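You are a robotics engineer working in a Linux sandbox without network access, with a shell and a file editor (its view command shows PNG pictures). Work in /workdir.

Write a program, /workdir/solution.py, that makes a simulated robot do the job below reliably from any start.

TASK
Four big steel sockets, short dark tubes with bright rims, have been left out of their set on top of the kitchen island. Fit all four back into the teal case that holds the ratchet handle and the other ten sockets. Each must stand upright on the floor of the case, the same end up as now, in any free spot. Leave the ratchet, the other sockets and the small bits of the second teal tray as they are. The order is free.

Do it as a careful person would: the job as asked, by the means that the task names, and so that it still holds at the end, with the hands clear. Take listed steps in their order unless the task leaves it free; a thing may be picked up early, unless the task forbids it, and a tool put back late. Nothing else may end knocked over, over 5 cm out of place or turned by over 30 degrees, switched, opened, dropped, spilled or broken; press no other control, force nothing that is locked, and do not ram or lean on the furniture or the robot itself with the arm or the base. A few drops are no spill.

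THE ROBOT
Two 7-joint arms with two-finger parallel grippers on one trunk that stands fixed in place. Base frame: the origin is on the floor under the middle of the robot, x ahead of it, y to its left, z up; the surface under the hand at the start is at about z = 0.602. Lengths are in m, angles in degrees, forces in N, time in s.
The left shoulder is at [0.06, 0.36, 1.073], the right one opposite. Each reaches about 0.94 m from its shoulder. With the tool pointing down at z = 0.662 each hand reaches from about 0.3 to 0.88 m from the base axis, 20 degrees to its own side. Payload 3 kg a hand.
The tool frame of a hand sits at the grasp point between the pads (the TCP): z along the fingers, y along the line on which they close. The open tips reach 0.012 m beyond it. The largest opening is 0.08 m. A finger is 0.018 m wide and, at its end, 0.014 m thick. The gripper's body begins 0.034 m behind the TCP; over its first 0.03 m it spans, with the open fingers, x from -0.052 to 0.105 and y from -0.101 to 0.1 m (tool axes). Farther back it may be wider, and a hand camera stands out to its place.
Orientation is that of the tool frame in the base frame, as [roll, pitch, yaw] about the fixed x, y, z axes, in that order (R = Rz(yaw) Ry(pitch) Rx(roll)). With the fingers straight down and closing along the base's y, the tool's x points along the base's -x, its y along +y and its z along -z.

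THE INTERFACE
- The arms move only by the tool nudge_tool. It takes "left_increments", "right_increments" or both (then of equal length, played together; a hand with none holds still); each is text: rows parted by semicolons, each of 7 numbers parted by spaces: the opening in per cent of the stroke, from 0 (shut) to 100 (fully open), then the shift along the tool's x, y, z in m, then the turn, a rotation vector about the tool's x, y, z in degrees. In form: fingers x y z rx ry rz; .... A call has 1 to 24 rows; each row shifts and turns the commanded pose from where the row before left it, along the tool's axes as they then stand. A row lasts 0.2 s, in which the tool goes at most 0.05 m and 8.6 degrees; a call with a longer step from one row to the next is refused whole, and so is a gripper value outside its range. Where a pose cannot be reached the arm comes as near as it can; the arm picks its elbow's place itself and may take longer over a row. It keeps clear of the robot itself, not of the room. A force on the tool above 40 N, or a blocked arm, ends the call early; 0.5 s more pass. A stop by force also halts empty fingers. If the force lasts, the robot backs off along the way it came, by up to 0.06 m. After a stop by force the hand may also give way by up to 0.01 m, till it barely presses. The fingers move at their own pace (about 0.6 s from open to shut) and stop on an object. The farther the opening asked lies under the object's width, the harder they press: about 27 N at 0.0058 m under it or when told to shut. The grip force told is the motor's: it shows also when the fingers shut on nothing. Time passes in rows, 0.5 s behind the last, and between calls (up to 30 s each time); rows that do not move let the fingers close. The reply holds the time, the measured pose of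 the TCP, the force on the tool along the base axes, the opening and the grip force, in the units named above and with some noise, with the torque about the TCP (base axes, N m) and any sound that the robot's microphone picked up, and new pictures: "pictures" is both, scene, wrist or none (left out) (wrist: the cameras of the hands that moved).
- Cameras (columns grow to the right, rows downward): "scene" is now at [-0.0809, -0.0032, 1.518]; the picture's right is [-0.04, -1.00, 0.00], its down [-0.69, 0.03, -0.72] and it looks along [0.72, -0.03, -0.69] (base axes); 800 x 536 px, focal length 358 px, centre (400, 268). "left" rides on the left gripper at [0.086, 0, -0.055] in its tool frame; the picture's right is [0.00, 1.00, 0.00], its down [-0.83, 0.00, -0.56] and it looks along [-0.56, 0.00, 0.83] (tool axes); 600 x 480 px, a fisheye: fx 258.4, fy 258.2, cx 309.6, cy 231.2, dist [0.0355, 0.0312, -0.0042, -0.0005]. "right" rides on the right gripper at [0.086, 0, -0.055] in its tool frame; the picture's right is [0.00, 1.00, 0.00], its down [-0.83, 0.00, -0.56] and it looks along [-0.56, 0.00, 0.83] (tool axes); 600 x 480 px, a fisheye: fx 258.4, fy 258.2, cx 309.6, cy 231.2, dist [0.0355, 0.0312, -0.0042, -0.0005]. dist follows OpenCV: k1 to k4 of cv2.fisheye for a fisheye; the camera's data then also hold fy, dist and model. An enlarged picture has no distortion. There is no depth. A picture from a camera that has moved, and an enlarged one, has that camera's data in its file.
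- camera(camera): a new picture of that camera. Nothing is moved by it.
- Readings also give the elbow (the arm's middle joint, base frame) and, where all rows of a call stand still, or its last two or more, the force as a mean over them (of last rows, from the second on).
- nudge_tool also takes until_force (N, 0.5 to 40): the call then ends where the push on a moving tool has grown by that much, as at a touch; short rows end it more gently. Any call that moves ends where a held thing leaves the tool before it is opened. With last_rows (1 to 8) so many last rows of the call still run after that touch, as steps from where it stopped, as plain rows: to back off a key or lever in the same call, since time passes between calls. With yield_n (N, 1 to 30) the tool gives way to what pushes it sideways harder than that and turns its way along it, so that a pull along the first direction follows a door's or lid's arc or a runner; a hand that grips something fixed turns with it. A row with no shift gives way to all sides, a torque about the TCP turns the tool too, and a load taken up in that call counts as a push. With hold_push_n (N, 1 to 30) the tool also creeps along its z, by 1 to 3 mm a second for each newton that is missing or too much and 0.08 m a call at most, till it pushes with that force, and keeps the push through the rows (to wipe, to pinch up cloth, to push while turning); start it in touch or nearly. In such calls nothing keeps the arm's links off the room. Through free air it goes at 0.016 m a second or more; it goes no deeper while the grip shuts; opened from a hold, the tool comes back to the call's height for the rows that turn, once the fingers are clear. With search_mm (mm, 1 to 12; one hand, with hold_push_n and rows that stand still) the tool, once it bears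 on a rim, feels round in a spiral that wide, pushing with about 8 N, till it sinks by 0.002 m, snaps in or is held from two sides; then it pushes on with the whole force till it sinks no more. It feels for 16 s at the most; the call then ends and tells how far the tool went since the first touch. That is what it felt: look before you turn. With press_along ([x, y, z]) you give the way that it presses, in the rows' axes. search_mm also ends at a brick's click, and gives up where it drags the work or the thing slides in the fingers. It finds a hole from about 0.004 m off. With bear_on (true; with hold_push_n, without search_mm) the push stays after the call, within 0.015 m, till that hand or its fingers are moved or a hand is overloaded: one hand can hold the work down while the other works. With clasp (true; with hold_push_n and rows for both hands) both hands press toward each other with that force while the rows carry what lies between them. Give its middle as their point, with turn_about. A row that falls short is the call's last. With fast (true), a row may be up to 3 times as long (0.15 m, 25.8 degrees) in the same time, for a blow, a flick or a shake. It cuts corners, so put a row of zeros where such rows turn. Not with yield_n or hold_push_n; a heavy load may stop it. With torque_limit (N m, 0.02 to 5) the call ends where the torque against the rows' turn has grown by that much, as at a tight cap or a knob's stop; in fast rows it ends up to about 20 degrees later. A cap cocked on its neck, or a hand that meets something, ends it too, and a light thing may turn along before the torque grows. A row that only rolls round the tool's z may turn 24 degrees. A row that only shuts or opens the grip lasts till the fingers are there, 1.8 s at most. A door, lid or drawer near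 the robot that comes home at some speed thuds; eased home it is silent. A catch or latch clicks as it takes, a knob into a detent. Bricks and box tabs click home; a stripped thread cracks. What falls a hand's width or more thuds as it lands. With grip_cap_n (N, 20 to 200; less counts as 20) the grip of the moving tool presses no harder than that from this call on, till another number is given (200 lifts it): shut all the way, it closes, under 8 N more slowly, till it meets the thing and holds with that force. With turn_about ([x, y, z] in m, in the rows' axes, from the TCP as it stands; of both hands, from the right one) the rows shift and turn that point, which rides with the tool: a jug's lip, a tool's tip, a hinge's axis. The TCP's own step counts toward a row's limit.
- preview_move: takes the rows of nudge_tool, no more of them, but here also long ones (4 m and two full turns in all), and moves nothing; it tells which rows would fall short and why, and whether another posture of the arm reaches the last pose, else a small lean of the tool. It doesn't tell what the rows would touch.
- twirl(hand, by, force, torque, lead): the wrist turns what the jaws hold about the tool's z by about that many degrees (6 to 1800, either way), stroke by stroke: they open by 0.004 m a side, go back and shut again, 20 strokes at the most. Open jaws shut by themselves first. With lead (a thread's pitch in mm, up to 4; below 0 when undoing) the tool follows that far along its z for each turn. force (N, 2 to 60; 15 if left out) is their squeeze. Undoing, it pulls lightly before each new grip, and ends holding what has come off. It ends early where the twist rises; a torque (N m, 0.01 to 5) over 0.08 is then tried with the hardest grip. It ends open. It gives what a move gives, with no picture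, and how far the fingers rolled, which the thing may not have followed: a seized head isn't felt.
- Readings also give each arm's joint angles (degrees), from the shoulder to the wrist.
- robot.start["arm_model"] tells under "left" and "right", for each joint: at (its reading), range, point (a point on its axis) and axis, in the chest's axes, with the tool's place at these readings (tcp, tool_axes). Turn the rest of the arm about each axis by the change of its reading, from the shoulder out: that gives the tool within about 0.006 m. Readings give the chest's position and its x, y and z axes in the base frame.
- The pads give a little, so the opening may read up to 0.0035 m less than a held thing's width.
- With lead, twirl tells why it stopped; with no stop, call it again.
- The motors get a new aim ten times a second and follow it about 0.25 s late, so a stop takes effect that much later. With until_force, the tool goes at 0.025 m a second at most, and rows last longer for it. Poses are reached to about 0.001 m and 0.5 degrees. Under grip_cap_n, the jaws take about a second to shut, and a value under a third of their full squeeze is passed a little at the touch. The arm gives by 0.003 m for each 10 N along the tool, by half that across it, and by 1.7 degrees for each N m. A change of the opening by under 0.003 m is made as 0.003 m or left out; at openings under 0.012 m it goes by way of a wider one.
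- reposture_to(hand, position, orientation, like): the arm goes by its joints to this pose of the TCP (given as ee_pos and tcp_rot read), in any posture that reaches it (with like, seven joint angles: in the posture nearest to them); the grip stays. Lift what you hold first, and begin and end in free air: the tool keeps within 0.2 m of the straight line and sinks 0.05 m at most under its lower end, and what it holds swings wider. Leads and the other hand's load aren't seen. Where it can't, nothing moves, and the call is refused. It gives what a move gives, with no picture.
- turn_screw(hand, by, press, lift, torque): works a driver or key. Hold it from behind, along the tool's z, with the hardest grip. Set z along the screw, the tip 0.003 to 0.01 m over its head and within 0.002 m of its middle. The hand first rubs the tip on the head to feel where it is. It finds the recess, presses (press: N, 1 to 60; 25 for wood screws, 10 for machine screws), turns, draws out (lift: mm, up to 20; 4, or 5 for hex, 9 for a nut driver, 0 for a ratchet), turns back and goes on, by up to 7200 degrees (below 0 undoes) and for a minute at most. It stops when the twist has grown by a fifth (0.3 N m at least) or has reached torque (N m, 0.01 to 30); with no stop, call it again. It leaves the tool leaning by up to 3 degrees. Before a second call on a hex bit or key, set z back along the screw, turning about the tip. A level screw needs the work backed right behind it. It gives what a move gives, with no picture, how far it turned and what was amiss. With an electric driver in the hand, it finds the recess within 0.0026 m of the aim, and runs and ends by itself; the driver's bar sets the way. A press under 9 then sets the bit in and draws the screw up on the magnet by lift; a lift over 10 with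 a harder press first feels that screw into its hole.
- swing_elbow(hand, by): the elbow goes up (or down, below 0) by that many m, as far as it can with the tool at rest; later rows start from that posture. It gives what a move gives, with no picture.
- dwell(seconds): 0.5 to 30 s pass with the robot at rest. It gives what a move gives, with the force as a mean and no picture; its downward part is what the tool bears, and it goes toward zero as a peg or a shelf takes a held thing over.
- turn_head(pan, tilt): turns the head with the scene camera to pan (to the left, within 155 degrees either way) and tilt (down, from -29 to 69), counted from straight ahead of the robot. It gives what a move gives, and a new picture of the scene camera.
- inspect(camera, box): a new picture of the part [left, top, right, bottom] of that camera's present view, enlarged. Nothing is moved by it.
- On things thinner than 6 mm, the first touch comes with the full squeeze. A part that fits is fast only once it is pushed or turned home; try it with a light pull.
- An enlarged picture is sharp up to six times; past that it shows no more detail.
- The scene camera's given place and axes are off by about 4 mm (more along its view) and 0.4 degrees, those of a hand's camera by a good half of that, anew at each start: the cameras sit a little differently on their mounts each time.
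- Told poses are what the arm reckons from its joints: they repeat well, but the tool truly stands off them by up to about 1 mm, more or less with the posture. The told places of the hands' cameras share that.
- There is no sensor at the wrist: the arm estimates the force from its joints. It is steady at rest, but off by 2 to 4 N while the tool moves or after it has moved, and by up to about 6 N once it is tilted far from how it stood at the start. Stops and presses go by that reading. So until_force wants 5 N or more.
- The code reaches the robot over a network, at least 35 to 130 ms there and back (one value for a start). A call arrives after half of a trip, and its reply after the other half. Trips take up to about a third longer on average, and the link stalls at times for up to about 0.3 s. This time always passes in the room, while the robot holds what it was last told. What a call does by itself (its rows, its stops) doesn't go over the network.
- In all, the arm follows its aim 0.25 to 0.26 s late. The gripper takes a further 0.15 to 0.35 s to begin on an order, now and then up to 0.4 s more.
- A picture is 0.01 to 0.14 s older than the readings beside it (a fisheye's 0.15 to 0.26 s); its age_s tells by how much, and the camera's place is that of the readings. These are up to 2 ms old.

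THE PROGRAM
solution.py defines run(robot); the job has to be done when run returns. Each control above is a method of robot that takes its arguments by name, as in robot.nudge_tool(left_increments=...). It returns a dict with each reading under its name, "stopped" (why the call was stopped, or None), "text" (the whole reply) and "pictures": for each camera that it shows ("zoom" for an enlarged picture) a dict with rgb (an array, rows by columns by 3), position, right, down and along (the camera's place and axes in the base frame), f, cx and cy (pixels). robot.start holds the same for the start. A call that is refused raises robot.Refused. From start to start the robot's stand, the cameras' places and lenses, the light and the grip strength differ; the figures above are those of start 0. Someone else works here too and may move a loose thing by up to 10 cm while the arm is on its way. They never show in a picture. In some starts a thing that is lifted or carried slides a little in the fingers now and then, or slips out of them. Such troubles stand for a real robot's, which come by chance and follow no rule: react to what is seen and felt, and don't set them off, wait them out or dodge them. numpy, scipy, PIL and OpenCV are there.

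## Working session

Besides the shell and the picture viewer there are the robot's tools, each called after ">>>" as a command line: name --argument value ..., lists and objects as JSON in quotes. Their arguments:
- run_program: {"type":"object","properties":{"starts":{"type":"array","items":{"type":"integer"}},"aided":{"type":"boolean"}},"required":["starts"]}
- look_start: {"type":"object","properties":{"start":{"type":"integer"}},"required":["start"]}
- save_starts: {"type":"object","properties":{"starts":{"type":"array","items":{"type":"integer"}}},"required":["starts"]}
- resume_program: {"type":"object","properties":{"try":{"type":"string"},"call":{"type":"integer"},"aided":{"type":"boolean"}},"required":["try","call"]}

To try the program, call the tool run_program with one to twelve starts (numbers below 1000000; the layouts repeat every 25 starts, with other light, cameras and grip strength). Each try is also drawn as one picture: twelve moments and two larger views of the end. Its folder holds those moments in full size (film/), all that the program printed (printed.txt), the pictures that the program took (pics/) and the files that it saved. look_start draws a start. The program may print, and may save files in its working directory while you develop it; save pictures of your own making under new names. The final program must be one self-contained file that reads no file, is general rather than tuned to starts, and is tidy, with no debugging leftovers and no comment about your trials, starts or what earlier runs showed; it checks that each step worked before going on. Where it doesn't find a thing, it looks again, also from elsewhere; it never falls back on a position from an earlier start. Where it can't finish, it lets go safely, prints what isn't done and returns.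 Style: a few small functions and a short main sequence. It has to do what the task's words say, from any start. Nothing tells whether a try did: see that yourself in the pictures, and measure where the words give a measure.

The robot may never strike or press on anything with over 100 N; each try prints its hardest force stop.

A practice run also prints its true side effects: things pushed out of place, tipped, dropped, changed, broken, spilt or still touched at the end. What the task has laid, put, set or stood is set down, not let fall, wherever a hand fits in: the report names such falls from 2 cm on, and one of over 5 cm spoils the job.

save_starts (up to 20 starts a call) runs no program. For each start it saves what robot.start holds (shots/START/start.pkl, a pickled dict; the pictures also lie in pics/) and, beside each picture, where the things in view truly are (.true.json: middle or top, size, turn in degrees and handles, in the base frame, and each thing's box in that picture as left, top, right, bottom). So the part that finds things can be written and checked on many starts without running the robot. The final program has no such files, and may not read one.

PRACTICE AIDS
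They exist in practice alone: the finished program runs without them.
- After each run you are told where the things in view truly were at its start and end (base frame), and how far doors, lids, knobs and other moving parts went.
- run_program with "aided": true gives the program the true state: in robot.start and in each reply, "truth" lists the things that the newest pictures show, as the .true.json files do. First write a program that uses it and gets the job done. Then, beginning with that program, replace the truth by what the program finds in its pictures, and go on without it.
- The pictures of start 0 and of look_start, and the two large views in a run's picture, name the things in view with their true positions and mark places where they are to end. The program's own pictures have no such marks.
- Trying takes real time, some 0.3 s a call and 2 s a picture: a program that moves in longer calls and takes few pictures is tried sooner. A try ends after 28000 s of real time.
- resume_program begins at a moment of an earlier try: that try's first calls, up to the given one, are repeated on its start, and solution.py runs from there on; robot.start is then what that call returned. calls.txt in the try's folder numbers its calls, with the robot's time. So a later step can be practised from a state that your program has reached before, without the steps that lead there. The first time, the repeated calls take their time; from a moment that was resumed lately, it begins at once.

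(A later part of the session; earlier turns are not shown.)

>>> run_program --starts '[200,201,202,203,204,205,206,207,208,209,210,211]'

```text
start 200: the program ran to its end; ended at 381 s after 190 calls; force stops 0; side effects: nut socket tipped; nut socket was dropped, not set down; picture: runs/012_start200/film.png
truly, at the start (base frame, m): nineteen mm socket middle [0.35, 0.1, 0.935], turned 90.0 degrees; inside of the socket set case top [0.4, -0.097, 0.922], turned 102.0 degrees; eighteen mm socket middle [0.41, 0.1, 0.935], turned 90.0 degrees; seventeen mm socket middle [0.47, 0.17, 0.935], turned 90.0 degrees; sixteen mm socket middle [0.4, 0.15, 0.935], turned 90.0 degrees; white trim strip middle [0.655, -0.184, 0.922], turned 90.0 degrees; white packing foam block middle [0.42, 0.378, 0.942]; star driver bit middle [0.521, 0.185, 0.926], turned 174.0 degrees; ratchet handle middle [0.446, -0.082, 0.931], turned 102.0 degrees; six mm socket middle [0.421, -0.195, 0.935], turned 102.0 degrees; seven mm socket middle [0.414, -0.163, 0.935], turned 102.0 degrees; countersink middle [0.418, 0.186, 0.93], turned 156.0 degrees; eight mm socket middle [0.407, -0.13, 0.935], turned 102.0 degrees; nine mm socket middle [0.4, -0.098, 0.935], turned 102.0 degrees; star driver bit middle [0.53, 0.121, 0.926], turned -134.0 degrees; socket set case middle [0.4, -0.097, 0.928], turned 102.0 degrees
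truly, at the end (base frame, m): nineteen mm socket middle [0.354, -0.114, 0.935], turned 19.0 degrees; inside of the socket set case top [0.4, -0.097, 0.922], turned 102.0 degrees; eighteen mm socket middle [0.349, -0.086, 0.935], turned 27.0 degrees; seventeen mm socket middle [0.336, -0.03, 0.935], turned -7.0 degrees; star driver bit middle [0.451, 0.133, 0.926], turned 159.0 degrees; bit tray middle [0.445, 0.138, 0.927], turned 174.0 degrees; cross driver bit middle [0.472, 0.1, 0.926], turned 172.0 degrees; countersink middle [0.418, 0.186, 0.93], turned 156.0 degrees; countersink middle [0.375, 0.128, 0.93], turned -173.0 degrees; star driver bit middle [0.53, 0.121, 0.926], turned -134.0 degrees; countersink middle [0.362, 0.186, 0.93], turned 134.0 degrees; star driver bit middle [0.521, 0.185, 0.926], turned 174.0 degrees; twelve mm socket middle [0.38, -0.001, 0.935], turned 102.0 degrees; eleven mm socket middle [0.387, -0.034, 0.935], turned 102.0 degrees; ten mm socket middle [0.393, -0.066, 0.935], turned 102.0 degrees; ratchet handle middle [0.446, -0.082, 0.931], turned 102.0 degrees
the socket slipped out of the fingers 188.1 [0.347  0.0074 0.9717] tray 64 case -18

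start 201: the program ran to its end; ended at 272 s after 145 calls; force stops 0; side effects: none; picture: runs/012_start201/film.png
truly, at the start (base frame, m): nineteen mm socket middle [0.3, 0.15, 0.935], turned 90.0 degrees; inside of the socket set case top [0.35, -0.047, 0.922], turned 102.0 degrees; eighteen mm socket middle [0.36, 0.15, 0.935], turned 90.0 degrees; seventeen mm socket middle [0.42, 0.22, 0.935], turned 90.0 degrees; sixteen mm socket middle [0.35, 0.2, 0.935], turned 90.0 degrees; white packing foam block middle [0.37, 0.428, 0.942]; white trim strip middle [0.605, -0.134, 0.922], turned 90.0 degrees; countersink middle [0.368, 0.236, 0.93], turned 156.0 degrees; star driver bit middle [0.471, 0.235, 0.926], turned 174.0 degrees; countersink middle [0.312, 0.236, 0.93], turned 134.0 degrees; star driver bit middle [0.401, 0.183, 0.926], turned 159.0 degrees; bit tray middle [0.395, 0.188, 0.927], turned 174.0 degrees; star driver bit middle [0.48, 0.171, 0.926], turned -134.0 degrees; ratchet handle middle [0.396, -0.032, 0.931], turned 102.0 degrees; countersink middle [0.325, 0.178, 0.93], turned -173.0 degrees; cross driver bit middle [0.422, 0.15, 0.926], turned 172.0 degrees
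truly, at the end (base frame, m): nineteen mm socket middle [0.303, -0.065, 0.935], turned 17.0 degrees; inside of the socket set case top [0.35, -0.047, 0.922], turned 102.0 degrees; eighteen mm socket middle [0.299, -0.037, 0.935], turned 24.0 degrees; seventeen mm socket middle [0.286, 0.032, 0.935], turned -13.0 degrees; sixteen mm socket middle [0.294, -0.012, 0.935], turned 17.0 degrees; star driver bit middle [0.401, 0.183, 0.926], turned 159.0 degrees; bit tray middle [0.395, 0.188, 0.927], turned 174.0 degrees; cross driver bit middle [0.422, 0.15, 0.926], turned 172.0 degrees; countersink middle [0.368, 0.236, 0.93], turned 156.0 degrees; countersink middle [0.325, 0.178, 0.93], turned -173.0 degrees; star driver bit middle [0.48, 0.171, 0.926], turned -134.0 degrees; star driver bit middle [0.471, 0.235, 0.926], turned 174.0 degrees; countersink middle [0.312, 0.236, 0.93], turned 134.0 degrees; twelve mm socket middle [0.33, 0.049, 0.935], turned 102.0 degrees; eleven mm socket middle [0.336, 0.016, 0.935], turned 102.0 degrees; ten mm socket middle [0.343, -0.016, 0.935], turned 102.0 degrees

start 202: the program ran to its end; ended at 275 s after 145 calls; force stops 0; side effects: none; picture: runs/012_start202/film.png
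truly, at the start (base frame, m): nineteen mm socket middle [0.3, 0.1, 0.935], turned 90.0 degrees; inside of the socket set case top [0.35, -0.097, 0.922], turned 102.0 degrees; eighteen mm socket middle [0.36, 0.1, 0.935], turned 90.0 degrees; seventeen mm socket middle [0.42, 0.17, 0.935], turned 90.0 degrees; sixteen mm socket middle [0.35, 0.15, 0.935], turned 90.0 degrees; white packing foam block middle [0.37, 0.378, 0.942]; white trim strip middle [0.605, -0.184, 0.922], turned 90.0 degrees; star driver bit middle [0.471, 0.185, 0.926], turned 174.0 degrees; countersink middle [0.368, 0.186, 0.93], turned 156.0 degrees; cup hinge middle [0.386, 0.588, 0.926], turned 86.0 degrees; countersink middle [0.312, 0.186, 0.93], turned 134.0 degrees; star driver bit middle [0.48, 0.121, 0.926], turned -134.0 degrees; star driver bit middle [0.401, 0.133, 0.926], turned 159.0 degrees; bit tray middle [0.395, 0.138, 0.927], turned 174.0 degrees; cup hinge middle [0.31, 0.578, 0.926], turned 94.0 degrees; ratchet handle middle [0.396, -0.082, 0.931], turned 102.0 degrees
truly, at the end (base frame, m): nineteen mm socket middle [0.303, -0.114, 0.935], turned 17.0 degrees; inside of the socket set case top [0.35, -0.097, 0.922], turned 102.0 degrees; eighteen mm socket middle [0.298, -0.086, 0.935], turned 28.0 degrees; seventeen mm socket middle [0.283, -0.017, 0.935], turned -13.0 degrees; sixteen mm socket middle [0.294, -0.06, 0.935], turned 17.0 degrees; star driver bit middle [0.401, 0.133, 0.926], turned 159.0 degrees; bit tray middle [0.395, 0.138, 0.927], turned 174.0 degrees; countersink middle [0.368, 0.186, 0.93], turned 156.0 degrees; cross driver bit middle [0.422, 0.1, 0.926], turned 172.0 degrees; countersink middle [0.325, 0.128, 0.93], turned -173.0 degrees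; star driver bit middle [0.48, 0.121, 0.926], turned -134.0 degrees; countersink middle [0.312, 0.186, 0.93], turned 134.0 degrees; star driver bit middle [0.471, 0.185, 0.926], turned 174.0 degrees; twelve mm socket middle [0.33, -0.001, 0.935], turned 102.0 degrees; eleven mm socket middle [0.336, -0.034, 0.935], turned 102.0 degrees; ten mm socket middle [0.343, -0.066, 0.935], turned 102.0 degrees

start 203: the program ran to its end; ended at 407 s after 216 calls; force stops 0; side effects: nut socket tipped; picture: runs/012_start203/film.png
truly, at the start (base frame, m): nineteen mm socket middle [0.35, 0.1, 0.935], turned 90.0 degrees; inside of the socket set case top [0.4, -0.097, 0.922], turned 102.0 degrees; eighteen mm socket middle [0.41, 0.1, 0.935], turned 90.0 degrees; seventeen mm socket middle [0.47, 0.17, 0.935], turned 90.0 degrees; sixteen mm socket middle [0.4, 0.15, 0.935], turned 90.0 degrees; white packing foam block middle [0.42, 0.378, 0.942]; star driver bit middle [0.521, 0.184, 0.926], turned 174.0 degrees; countersink middle [0.418, 0.186, 0.93], turned 156.0 degrees; eight mm socket middle [0.407, -0.131, 0.935], turned 102.0 degrees; seven mm socket middle [0.414, -0.163, 0.935], turned 102.0 degrees; ratchet handle middle [0.446, -0.082, 0.931], turned 102.0 degrees; nine mm socket middle [0.4, -0.098, 0.935], turned 102.0 degrees; six mm socket middle [0.421, -0.195, 0.935], turned 102.0 degrees; ten mm socket middle [0.393, -0.066, 0.935], turned 102.0 degrees; fifteen mm socket middle [0.359, -0.141, 0.935], turned 102.0 degrees; fourteen mm socket middle [0.366, -0.173, 0.935], turned 102.0 degrees
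truly, at the end (base frame, m): nineteen mm socket middle [0.354, -0.113, 0.935], turned 50.0 degrees; inside of the socket set case top [0.4, -0.097, 0.922], turned 102.0 degrees; eighteen mm socket middle [0.348, -0.084, 0.935], turned -6.0 degrees; seventeen mm socket middle [0.444, 0.154, 0.934], turned 96.0 degrees; sixteen mm socket middle [0.342, -0.058, 0.935], turned 13.0 degrees; star driver bit middle [0.451, 0.131, 0.926], turned 166.0 degrees; bit tray middle [0.445, 0.138, 0.927], turned 174.0 degrees; cross driver bit middle [0.472, 0.1, 0.926], turned 172.0 degrees; countersink middle [0.418, 0.186, 0.93], turned 156.0 degrees; countersink middle [0.375, 0.128, 0.93], turned -173.0 degrees; star driver bit middle [0.53, 0.121, 0.926], turned -134.0 degrees; countersink middle [0.362, 0.186, 0.93], turned 134.0 degrees; star driver bit middle [0.521, 0.184, 0.926], turned 174.0 degrees; twelve mm socket middle [0.38, -0.001, 0.935], turned 102.0 degrees; eleven mm socket middle [0.386, -0.034, 0.935], turned 102.0 degrees; ten mm socket middle [0.393, -0.066, 0.935], turned 102.0 degrees
the socket slipped out of the fingers 119.2 [0.3538 0.0357 0.9715] tray 35 case 8
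the socket slipped out of the fingers 324.2 [0.4702 0.1709 0.9713] tray -40 case 116

start 204: the program ran to its end; ended at 272 s after 145 calls; force stops 0; side effects: none; picture: runs/012_start204/film.png
truly, at the start (base frame, m): nineteen mm socket middle [0.3, 0.15, 0.935], turned 90.0 degrees; inside of the socket set case top [0.35, -0.047, 0.922], turned 102.0 degrees; eighteen mm socket middle [0.36, 0.15, 0.935], turned 90.0 degrees; seventeen mm socket middle [0.42, 0.22, 0.935], turned 90.0 degrees; sixteen mm socket middle [0.35, 0.2, 0.935], turned 90.0 degrees; white packing foam block middle [0.37, 0.428, 0.942]; countersink middle [0.368, 0.236, 0.93], turned 156.0 degrees; star driver bit middle [0.471, 0.234, 0.926], turned 174.0 degrees; countersink middle [0.312, 0.236, 0.93], turned 134.0 degrees; star driver bit middle [0.401, 0.183, 0.926], turned 159.0 degrees; bit tray middle [0.395, 0.188, 0.927], turned 174.0 degrees; white trim strip middle [0.605, -0.135, 0.922], turned 90.0 degrees; star driver bit middle [0.48, 0.171, 0.926], turned -134.0 degrees; countersink middle [0.325, 0.178, 0.93], turned -173.0 degrees; cross driver bit middle [0.422, 0.15, 0.926], turned 172.0 degrees; ratchet handle middle [0.396, -0.032, 0.931], turned 102.0 degrees
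truly, at the end (base frame, m): nineteen mm socket middle [0.304, -0.064, 0.935], turned 23.0 degrees; inside of the socket set case top [0.35, -0.047, 0.922], turned 102.0 degrees; eighteen mm socket middle [0.298, -0.037, 0.935], turned 27.0 degrees; seventeen mm socket middle [0.284, 0.033, 0.935], turned -14.0 degrees; sixteen mm socket middle [0.294, -0.011, 0.935], turned 23.0 degrees; star driver bit middle [0.401, 0.183, 0.926], turned 159.0 degrees; bit tray middle [0.395, 0.188, 0.927], turned 174.0 degrees; countersink middle [0.368, 0.236, 0.93], turned 156.0 degrees; cross driver bit middle [0.422, 0.15, 0.926], turned 172.0 degrees; countersink middle [0.325, 0.178, 0.93], turned -173.0 degrees; star driver bit middle [0.48, 0.171, 0.926], turned -134.0 degrees; star driver bit middle [0.471, 0.234, 0.926], turned 174.0 degrees; countersink middle [0.312, 0.236, 0.93], turned 134.0 degrees; twelve mm socket middle [0.33, 0.049, 0.935], turned 102.0 degrees; eleven mm socket middle [0.337, 0.016, 0.935], turned 102.0 degrees; ten mm socket middle [0.344, -0.016, 0.935], turned 102.0 degrees

start 205: the program ran to its end; ended at 269 s after 145 calls; force stops 0; side effects: none; picture: runs/012_start205/film.png
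truly, at the start (base frame, m): nineteen mm socket middle [0.3, 0.1, 0.935], turned 90.0 degrees; inside of the socket set case top [0.35, -0.097, 0.922], turned 102.0 degrees; eighteen mm socket middle [0.36, 0.1, 0.935], turned 90.0 degrees; seventeen mm socket middle [0.42, 0.17, 0.935], turned 90.0 degrees; sixteen mm socket middle [0.35, 0.15, 0.935], turned 90.0 degrees; white packing foam block middle [0.37, 0.378, 0.942]; star driver bit middle [0.471, 0.184, 0.926], turned 174.0 degrees; countersink middle [0.368, 0.186, 0.93], turned 156.0 degrees; star driver bit middle [0.48, 0.121, 0.926], turned -134.0 degrees; star driver bit middle [0.401, 0.133, 0.926], turned 159.0 degrees; bit tray middle [0.395, 0.138, 0.927], turned 174.0 degrees; countersink middle [0.312, 0.186, 0.93], turned 134.0 degrees; ratchet handle middle [0.396, -0.082, 0.931], turned 102.0 degrees; cross driver bit middle [0.422, 0.1, 0.926], turned 172.0 degrees; white trim strip middle [0.605, -0.185, 0.922], turned 90.0 degrees; countersink middle [0.325, 0.128, 0.93], turned -173.0 degrees
truly, at the end (base frame, m): nineteen mm socket middle [0.304, -0.114, 0.935], turned 17.0 degrees; inside of the socket set case top [0.35, -0.097, 0.922], turned 102.0 degrees; eighteen mm socket middle [0.298, -0.087, 0.935], turned 17.0 degrees; seventeen mm socket middle [0.284, -0.018, 0.935], turned -7.0 degrees; sixteen mm socket middle [0.292, -0.061, 0.935], turned 22.0 degrees; star driver bit middle [0.401, 0.133, 0.926], turned 159.0 degrees; bit tray middle [0.395, 0.138, 0.927], turned 174.0 degrees; countersink middle [0.368, 0.186, 0.93], turned 156.0 degrees; cross driver bit middle [0.422, 0.1, 0.926], turned 172.0 degrees; countersink middle [0.325, 0.128, 0.93], turned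 -173.0 degrees; star driver bit middle [0.48, 0.121, 0.926], turned -134.0 degrees; countersink middle [0.312, 0.186, 0.93], turned 134.0 degrees; star driver bit middle [0.471, 0.184, 0.926], turned 174.0 degrees; twelve mm socket middle [0.33, -0.001, 0.935], turned 102.0 degrees; eleven mm socket middle [0.336, -0.034, 0.935], turned 102.0 degrees; ten mm socket middle [0.343, -0.066, 0.935], turned 102.0 degrees

start 206: the program ran to its end; ended at 410 s after 208 calls; force stops 0; side effects: nut socket tipped; picture: runs/012_start206/film.png
truly, at the start (base frame, m): nineteen mm socket middle [0.35, 0.1, 0.935], turned 90.0 degrees; inside of the socket set case top [0.4, -0.097, 0.922], turned 102.0 degrees; eighteen mm socket middle [0.41, 0.1, 0.935], turned 90.0 degrees; seventeen mm socket middle [0.47, 0.17, 0.935], turned 90.0 degrees; sixteen mm socket middle [0.4, 0.15, 0.935], turned 90.0 degrees; white packing foam block middle [0.42, 0.378, 0.942]; countersink middle [0.418, 0.186, 0.93], turned 156.0 degrees; countersink middle [0.362, 0.186, 0.93], turned 134.0 degrees; star driver bit middle [0.521, 0.185, 0.926], turned 174.0 degrees; bit tray middle [0.445, 0.138, 0.927], turned 174.0 degrees; star driver bit middle [0.451, 0.133, 0.926], turned 159.0 degrees; countersink middle [0.375, 0.128, 0.93], turned -173.0 degrees; ratchet handle middle [0.446, -0.082, 0.931], turned 102.0 degrees; nine mm socket middle [0.4, -0.098, 0.935], turned 102.0 degrees; ten mm socket middle [0.393, -0.066, 0.935], turned 102.0 degrees; star driver bit middle [0.53, 0.121, 0.926], turned -134.0 degrees
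truly, at the end (base frame, m): nineteen mm socket middle [0.354, -0.115, 0.935], turned 17.0 degrees; inside of the socket set case top [0.4, -0.097, 0.922], turned 102.0 degrees; eighteen mm socket middle [0.349, -0.087, 0.935], turned 28.0 degrees; seventeen mm socket middle [0.337, -0.03, 0.935], turned -10.0 degrees; sixteen mm socket middle [0.423, 0.13, 0.934], turned -126.0 degrees; star driver bit middle [0.452, 0.133, 0.926], turned 158.0 degrees; bit tray middle [0.445, 0.138, 0.927], turned 174.0 degrees; cross driver bit middle [0.472, 0.1, 0.926], turned 172.0 degrees; countersink middle [0.418, 0.186, 0.93], turned 156.0 degrees; countersink middle [0.375, 0.128, 0.93], turned -173.0 degrees; star driver bit middle [0.53, 0.121, 0.926], turned -134.0 degrees; countersink middle [0.362, 0.186, 0.93], turned 134.0 degrees; star driver bit middle [0.521, 0.185, 0.926], turned 174.0 degrees; twelve mm socket middle [0.38, -0.001, 0.935], turned 102.0 degrees; eleven mm socket middle [0.387, -0.034, 0.935], turned 102.0 degrees; ten mm socket middle [0.393, -0.066, 0.935], turned 102.0 degrees
the socket slipped out of the fingers 217.5 [0.3664 0.0574 0.9695] tray 12 case 28

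start 207: the program ran to its end; ended at 331 s after 179 calls; force stops 0; side effects: none; picture: runs/012_start207/film.png
truly, at the start (base frame, m): nineteen mm socket middle [0.3, 0.15, 0.935], turned 90.0 degrees; inside of the socket set case top [0.35, -0.047, 0.922], turned 102.0 degrees; eighteen mm socket middle [0.36, 0.15, 0.935], turned 90.0 degrees; seventeen mm socket middle [0.42, 0.22, 0.935], turned 90.0 degrees; sixteen mm socket middle [0.35, 0.2, 0.935], turned 90.0 degrees; ten mm socket middle [0.343, -0.016, 0.935], turned 102.0 degrees; nine mm socket middle [0.35, -0.048, 0.935], turned 102.0 degrees; eleven mm socket middle [0.336, 0.016, 0.935], turned 102.0 degrees; eight mm socket middle [0.357, -0.081, 0.935], turned 102.0 degrees; fifteen mm socket middle [0.309, -0.091, 0.935], turned 102.0 degrees; ratchet handle middle [0.396, -0.032, 0.931], turned 102.0 degrees; twelve mm socket middle [0.33, 0.049, 0.935], turned 102.0 degrees; socket set case middle [0.35, -0.047, 0.928], turned 102.0 degrees; seven mm socket middle [0.364, -0.113, 0.935], turned 102.0 degrees; fourteen mm socket middle [0.316, -0.123, 0.935], turned 102.0 degrees; white packing foam block middle [0.37, 0.428, 0.942]
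truly, at the end (base frame, m): nineteen mm socket middle [0.305, -0.065, 0.935], turned 18.0 degrees; inside of the socket set case top [0.35, -0.047, 0.922], turned 102.0 degrees; eighteen mm socket middle [0.298, -0.037, 0.935], turned -31.0 degrees; seventeen mm socket middle [0.283, 0.032, 0.935], turned -13.0 degrees; sixteen mm socket middle [0.292, -0.011, 0.935], turned 18.0 degrees; star driver bit middle [0.401, 0.183, 0.926], turned 159.0 degrees; bit tray middle [0.395, 0.188, 0.927], turned 174.0 degrees; countersink middle [0.368, 0.236, 0.93], turned 156.0 degrees; cross driver bit middle [0.422, 0.15, 0.926], turned 172.0 degrees; countersink middle [0.325, 0.178, 0.93], turned -173.0 degrees; star driver bit middle [0.48, 0.171, 0.926], turned -134.0 degrees; countersink middle [0.312, 0.236, 0.93], turned 134.0 degrees; star driver bit middle [0.471, 0.234, 0.926], turned 174.0 degrees; twelve mm socket middle [0.33, 0.049, 0.935], turned 102.0 degrees; eleven mm socket middle [0.336, 0.016, 0.935], turned 102.0 degrees; ten mm socket middle [0.343, -0.016, 0.935], turned 102.0 degrees
the socket slipped out of the fingers 122.3 [0.3364 0.1001 0.9711] tray 17 case 17
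the socket slipped out of the fingers 150.9 [0.2958 0.0741 0.9718] tray 47 case 0

start 208: the program ran to its end; ended at 377 s after 190 calls; force stops 0; side effects: nut socket tipped; picture: runs/012_start208/film.png
truly, at the start (base frame, m): nineteen mm socket middle [0.3, 0.1, 0.935], turned 90.0 degrees; inside of the socket set case top [0.35, -0.097, 0.922], turned 102.0 degrees; eighteen mm socket middle [0.36, 0.1, 0.935], turned 90.0 degrees; seventeen mm socket middle [0.42, 0.17, 0.935], turned 90.0 degrees; sixteen mm socket middle [0.35, 0.15, 0.935], turned 90.0 degrees; white trim strip middle [0.605, -0.184, 0.922], turned 90.0 degrees; ratchet handle middle [0.396, -0.082, 0.931], turned 102.0 degrees; white packing foam block middle [0.37, 0.378, 0.942]; eight mm socket middle [0.357, -0.13, 0.935], turned 102.0 degrees; seven mm socket middle [0.364, -0.163, 0.935], turned 102.0 degrees; nine mm socket middle [0.35, -0.098, 0.935], turned 102.0 degrees; six mm socket middle [0.371, -0.195, 0.935], turned 102.0 degrees; star driver bit middle [0.48, 0.121, 0.926], turned -134.0 degrees; ten mm socket middle [0.343, -0.066, 0.935], turned 102.0 degrees; socket set case middle [0.35, -0.097, 0.928], turned 102.0 degrees; eleven mm socket middle [0.336, -0.034, 0.935], turned 102.0 degrees
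truly, at the end (base frame, m): nineteen mm socket middle [0.305, -0.119, 0.935], turned 28.0 degrees; inside of the socket set case top [0.35, -0.097, 0.922], turned 102.0 degrees; eighteen mm socket middle [0.299, -0.095, 0.935], turned 27.0 degrees; seventeen mm socket middle [0.286, -0.03, 0.935], turned -7.0 degrees; sixteen mm socket middle [0.299, -0.071, 0.933], turned 102.0 degrees; star driver bit middle [0.401, 0.133, 0.926], turned 159.0 degrees; bit tray middle [0.395, 0.138, 0.927], turned 174.0 degrees; cross driver bit middle [0.422, 0.1, 0.926], turned 172.0 degrees; countersink middle [0.368, 0.186, 0.93], turned 156.0 degrees; countersink middle [0.325, 0.128, 0.93], turned -173.0 degrees; star driver bit middle [0.48, 0.121, 0.926], turned -134.0 degrees; countersink middle [0.312, 0.186, 0.93], turned 134.0 degrees; star driver bit middle [0.471, 0.185, 0.926], turned 174.0 degrees; twelve mm socket middle [0.33, -0.001, 0.935], turned 102.0 degrees; eleven mm socket middle [0.336, -0.034, 0.935], turned 102.0 degrees; ten mm socket middle [0.343, -0.066, 0.935], turned 102.0 degrees
the socket slipped out of the fingers 187.7 [ 0.2857 -0.0278  0.9707] tray 101 case -26

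start 209: the program ran to its end; ended at 290 s after 156 calls; force stops 0; side effects: none; picture: runs/012_start209/film.png
truly, at the start (base frame, m): nineteen mm socket middle [0.35, 0.1, 0.935], turned 90.0 degrees; inside of the socket set case top [0.4, -0.097, 0.922], turned 102.0 degrees; eighteen mm socket middle [0.41, 0.1, 0.935], turned 90.0 degrees; seventeen mm socket middle [0.47, 0.17, 0.935], turned 90.0 degrees; sixteen mm socket middle [0.4, 0.15, 0.935], turned 90.0 degrees; white packing foam block middle [0.42, 0.378, 0.942]; ratchet handle middle [0.446, -0.082, 0.931], turned 102.0 degrees; eight mm socket middle [0.407, -0.131, 0.935], turned 102.0 degrees; seven mm socket middle [0.414, -0.163, 0.935], turned 102.0 degrees; nine mm socket middle [0.4, -0.098, 0.935], turned 102.0 degrees; six mm socket middle [0.421, -0.195, 0.935], turned 102.0 degrees; white trim strip middle [0.655, -0.185, 0.922], turned 90.0 degrees; ten mm socket middle [0.393, -0.066, 0.935], turned 102.0 degrees; socket set case middle [0.4, -0.097, 0.928], turned 102.0 degrees; star driver bit middle [0.521, 0.184, 0.926], turned 174.0 degrees; eleven mm socket middle [0.386, -0.034, 0.935], turned 102.0 degrees
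truly, at the end (base frame, m): nineteen mm socket middle [0.355, -0.114, 0.935], turned 42.0 degrees; inside of the socket set case top [0.4, -0.097, 0.922], turned 102.0 degrees; eighteen mm socket middle [0.348, -0.087, 0.935], turned 23.0 degrees; seventeen mm socket middle [0.337, -0.018, 0.935], turned -13.0 degrees; sixteen mm socket middle [0.344, -0.061, 0.935], turned 22.0 degrees; star driver bit middle [0.451, 0.133, 0.926], turned 159.0 degrees; bit tray middle [0.445, 0.138, 0.927], turned 174.0 degrees; cross driver bit middle [0.472, 0.1, 0.926], turned 172.0 degrees; countersink middle [0.418, 0.186, 0.93], turned 156.0 degrees; countersink middle [0.375, 0.128, 0.93], turned -173.0 degrees; star driver bit middle [0.53, 0.121, 0.926], turned -134.0 degrees; star driver bit middle [0.521, 0.184, 0.926], turned 174.0 degrees; countersink middle [0.362, 0.186, 0.93], turned 134.0 degrees; twelve mm socket middle [0.38, -0.001, 0.935], turned 102.0 degrees; eleven mm socket middle [0.387, -0.034, 0.935], turned 102.0 degrees; ten mm socket middle [0.394, -0.066, 0.935], turned 102.0 degrees
the socket is no longer where it was 111.7 [0.4109 0.0994 0.9931] tray -34 case 61

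start 210: the program ran to its end; ended at 266 s after 145 calls; force stops 0; side effects: none; picture: runs/012_start210/film.png
truly, at the start (base frame, m): nineteen mm socket middle [0.3, 0.15, 0.935], turned 90.0 degrees; inside of the socket set case top [0.35, -0.047, 0.922], turned 102.0 degrees; eighteen mm socket middle [0.36, 0.15, 0.935], turned 90.0 degrees; seventeen mm socket middle [0.42, 0.22, 0.935], turned 90.0 degrees; sixteen mm socket middle [0.35, 0.2, 0.935], turned 90.0 degrees; ratchet handle middle [0.396, -0.032, 0.931], turned 102.0 degrees; white packing foam block middle [0.37, 0.428, 0.942]; ten mm socket middle [0.343, -0.016, 0.935], turned 102.0 degrees; eleven mm socket middle [0.336, 0.016, 0.935], turned 102.0 degrees; nine mm socket middle [0.35, -0.048, 0.935], turned 102.0 degrees; cross driver bit middle [0.422, 0.15, 0.926], turned 172.0 degrees; twelve mm socket middle [0.33, 0.049, 0.935], turned 102.0 degrees; eight mm socket middle [0.357, -0.08, 0.935], turned 102.0 degrees; star driver bit middle [0.48, 0.171, 0.926], turned -134.0 degrees; socket set case middle [0.35, -0.047, 0.928], turned 102.0 degrees; seven mm socket middle [0.364, -0.113, 0.935], turned 102.0 degrees
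truly, at the end (base frame, m): nineteen mm socket middle [0.304, -0.064, 0.935], turned 17.0 degrees; inside of the socket set case top [0.35, -0.047, 0.922], turned 102.0 degrees; eighteen mm socket middle [0.3, -0.036, 0.935], turned 25.0 degrees; seventeen mm socket middle [0.283, 0.034, 0.935], turned -13.0 degrees; sixteen mm socket middle [0.292, -0.01, 0.935], turned 17.0 degrees; star driver bit middle [0.401, 0.183, 0.926], turned 159.0 degrees; bit tray middle [0.395, 0.188, 0.927], turned 174.0 degrees; countersink middle [0.368, 0.236, 0.93], turned 156.0 degrees; cross driver bit middle [0.422, 0.15, 0.926], turned 172.0 degrees; countersink middle [0.325, 0.178, 0.93], turned -173.0 degrees; star driver bit middle [0.48, 0.171, 0.926], turned -134.0 degrees; countersink middle [0.312, 0.236, 0.93], turned 134.0 degrees; star driver bit middle [0.471, 0.235, 0.926], turned 174.0 degrees; twelve mm socket middle [0.33, 0.049, 0.935], turned 102.0 degrees; eleven mm socket middle [0.336, 0.016, 0.935], turned 102.0 degrees; ten mm socket middle [0.343, -0.016, 0.935], turned 102.0 degrees

start 211: the program ran to its end; ended at 673 s after 318 calls; force stops 0; side effects: nut socket tipped; nut socket was dropped, not set down; picture: runs/012_start211/film.png
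truly, at the start (base frame, m): nineteen mm socket middle [0.45, 0.05, 0.935], turned 90.0 degrees; inside of the socket set case top [0.5, -0.147, 0.922], turned 102.0 degrees; eighteen mm socket middle [0.51, 0.05, 0.935], turned 90.0 degrees; seventeen mm socket middle [0.57, 0.12, 0.935], turned 90.0 degrees; sixteen mm socket middle [0.5, 0.1, 0.935], turned 90.0 degrees; white packing foam block middle [0.52, 0.328, 0.942]; ratchet handle middle [0.546, -0.132, 0.931], turned 102.0 degrees; nine mm socket middle [0.5, -0.148, 0.935], turned 102.0 degrees; eight mm socket middle [0.507, -0.18, 0.935], turned 102.0 degrees; ten mm socket middle [0.493, -0.116, 0.935], turned 102.0 degrees; seven mm socket middle [0.514, -0.213, 0.935], turned 102.0 degrees; eleven mm socket middle [0.487, -0.083, 0.935], turned 102.0 degrees; socket set case middle [0.5, -0.147, 0.928], turned 102.0 degrees; fifteen mm socket middle [0.459, -0.191, 0.935], turned 102.0 degrees; six mm socket middle [0.521, -0.245, 0.935], turned 102.0 degrees; twelve mm socket middle [0.48, -0.051, 0.935], turned 102.0 degrees
truly, at the end (base frame, m): inside of the socket set case top [0.5, -0.147, 0.922], turned 102.0 degrees; eighteen mm socket middle [0.454, -0.165, 0.935], turned 21.0 degrees; seventeen mm socket middle [0.436, -0.082, 0.935], turned -5.0 degrees; sixteen mm socket middle [0.448, -0.138, 0.935], turned 18.0 degrees; star driver bit middle [0.551, 0.083, 0.926], turned 159.0 degrees; bit tray middle [0.545, 0.088, 0.927], turned 174.0 degrees; cross driver bit middle [0.572, 0.05, 0.926], turned 172.0 degrees; countersink middle [0.518, 0.136, 0.93], turned 156.0 degrees; countersink middle [0.475, 0.078, 0.93], turned -173.0 degrees; star driver bit middle [0.63, 0.071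, 0.926], turned -134.0 degrees; countersink middle [0.462, 0.136, 0.93], turned 134.0 degrees; star driver bit middle [0.621, 0.135, 0.926], turned 174.0 degrees; twelve mm socket middle [0.48, -0.051, 0.935], turned 102.0 degrees; eleven mm socket middle [0.487, -0.083, 0.935], turned 102.0 degrees; ten mm socket middle [0.493, -0.116, 0.935], turned 102.0 degrees; ratchet handle middle [0.546, -0.132, 0.931], turned 102.0 degrees
the socket slipped out of the fingers 56.2 [ 0.4452 -0.0292  0.969 ] tray 51 case -4
```

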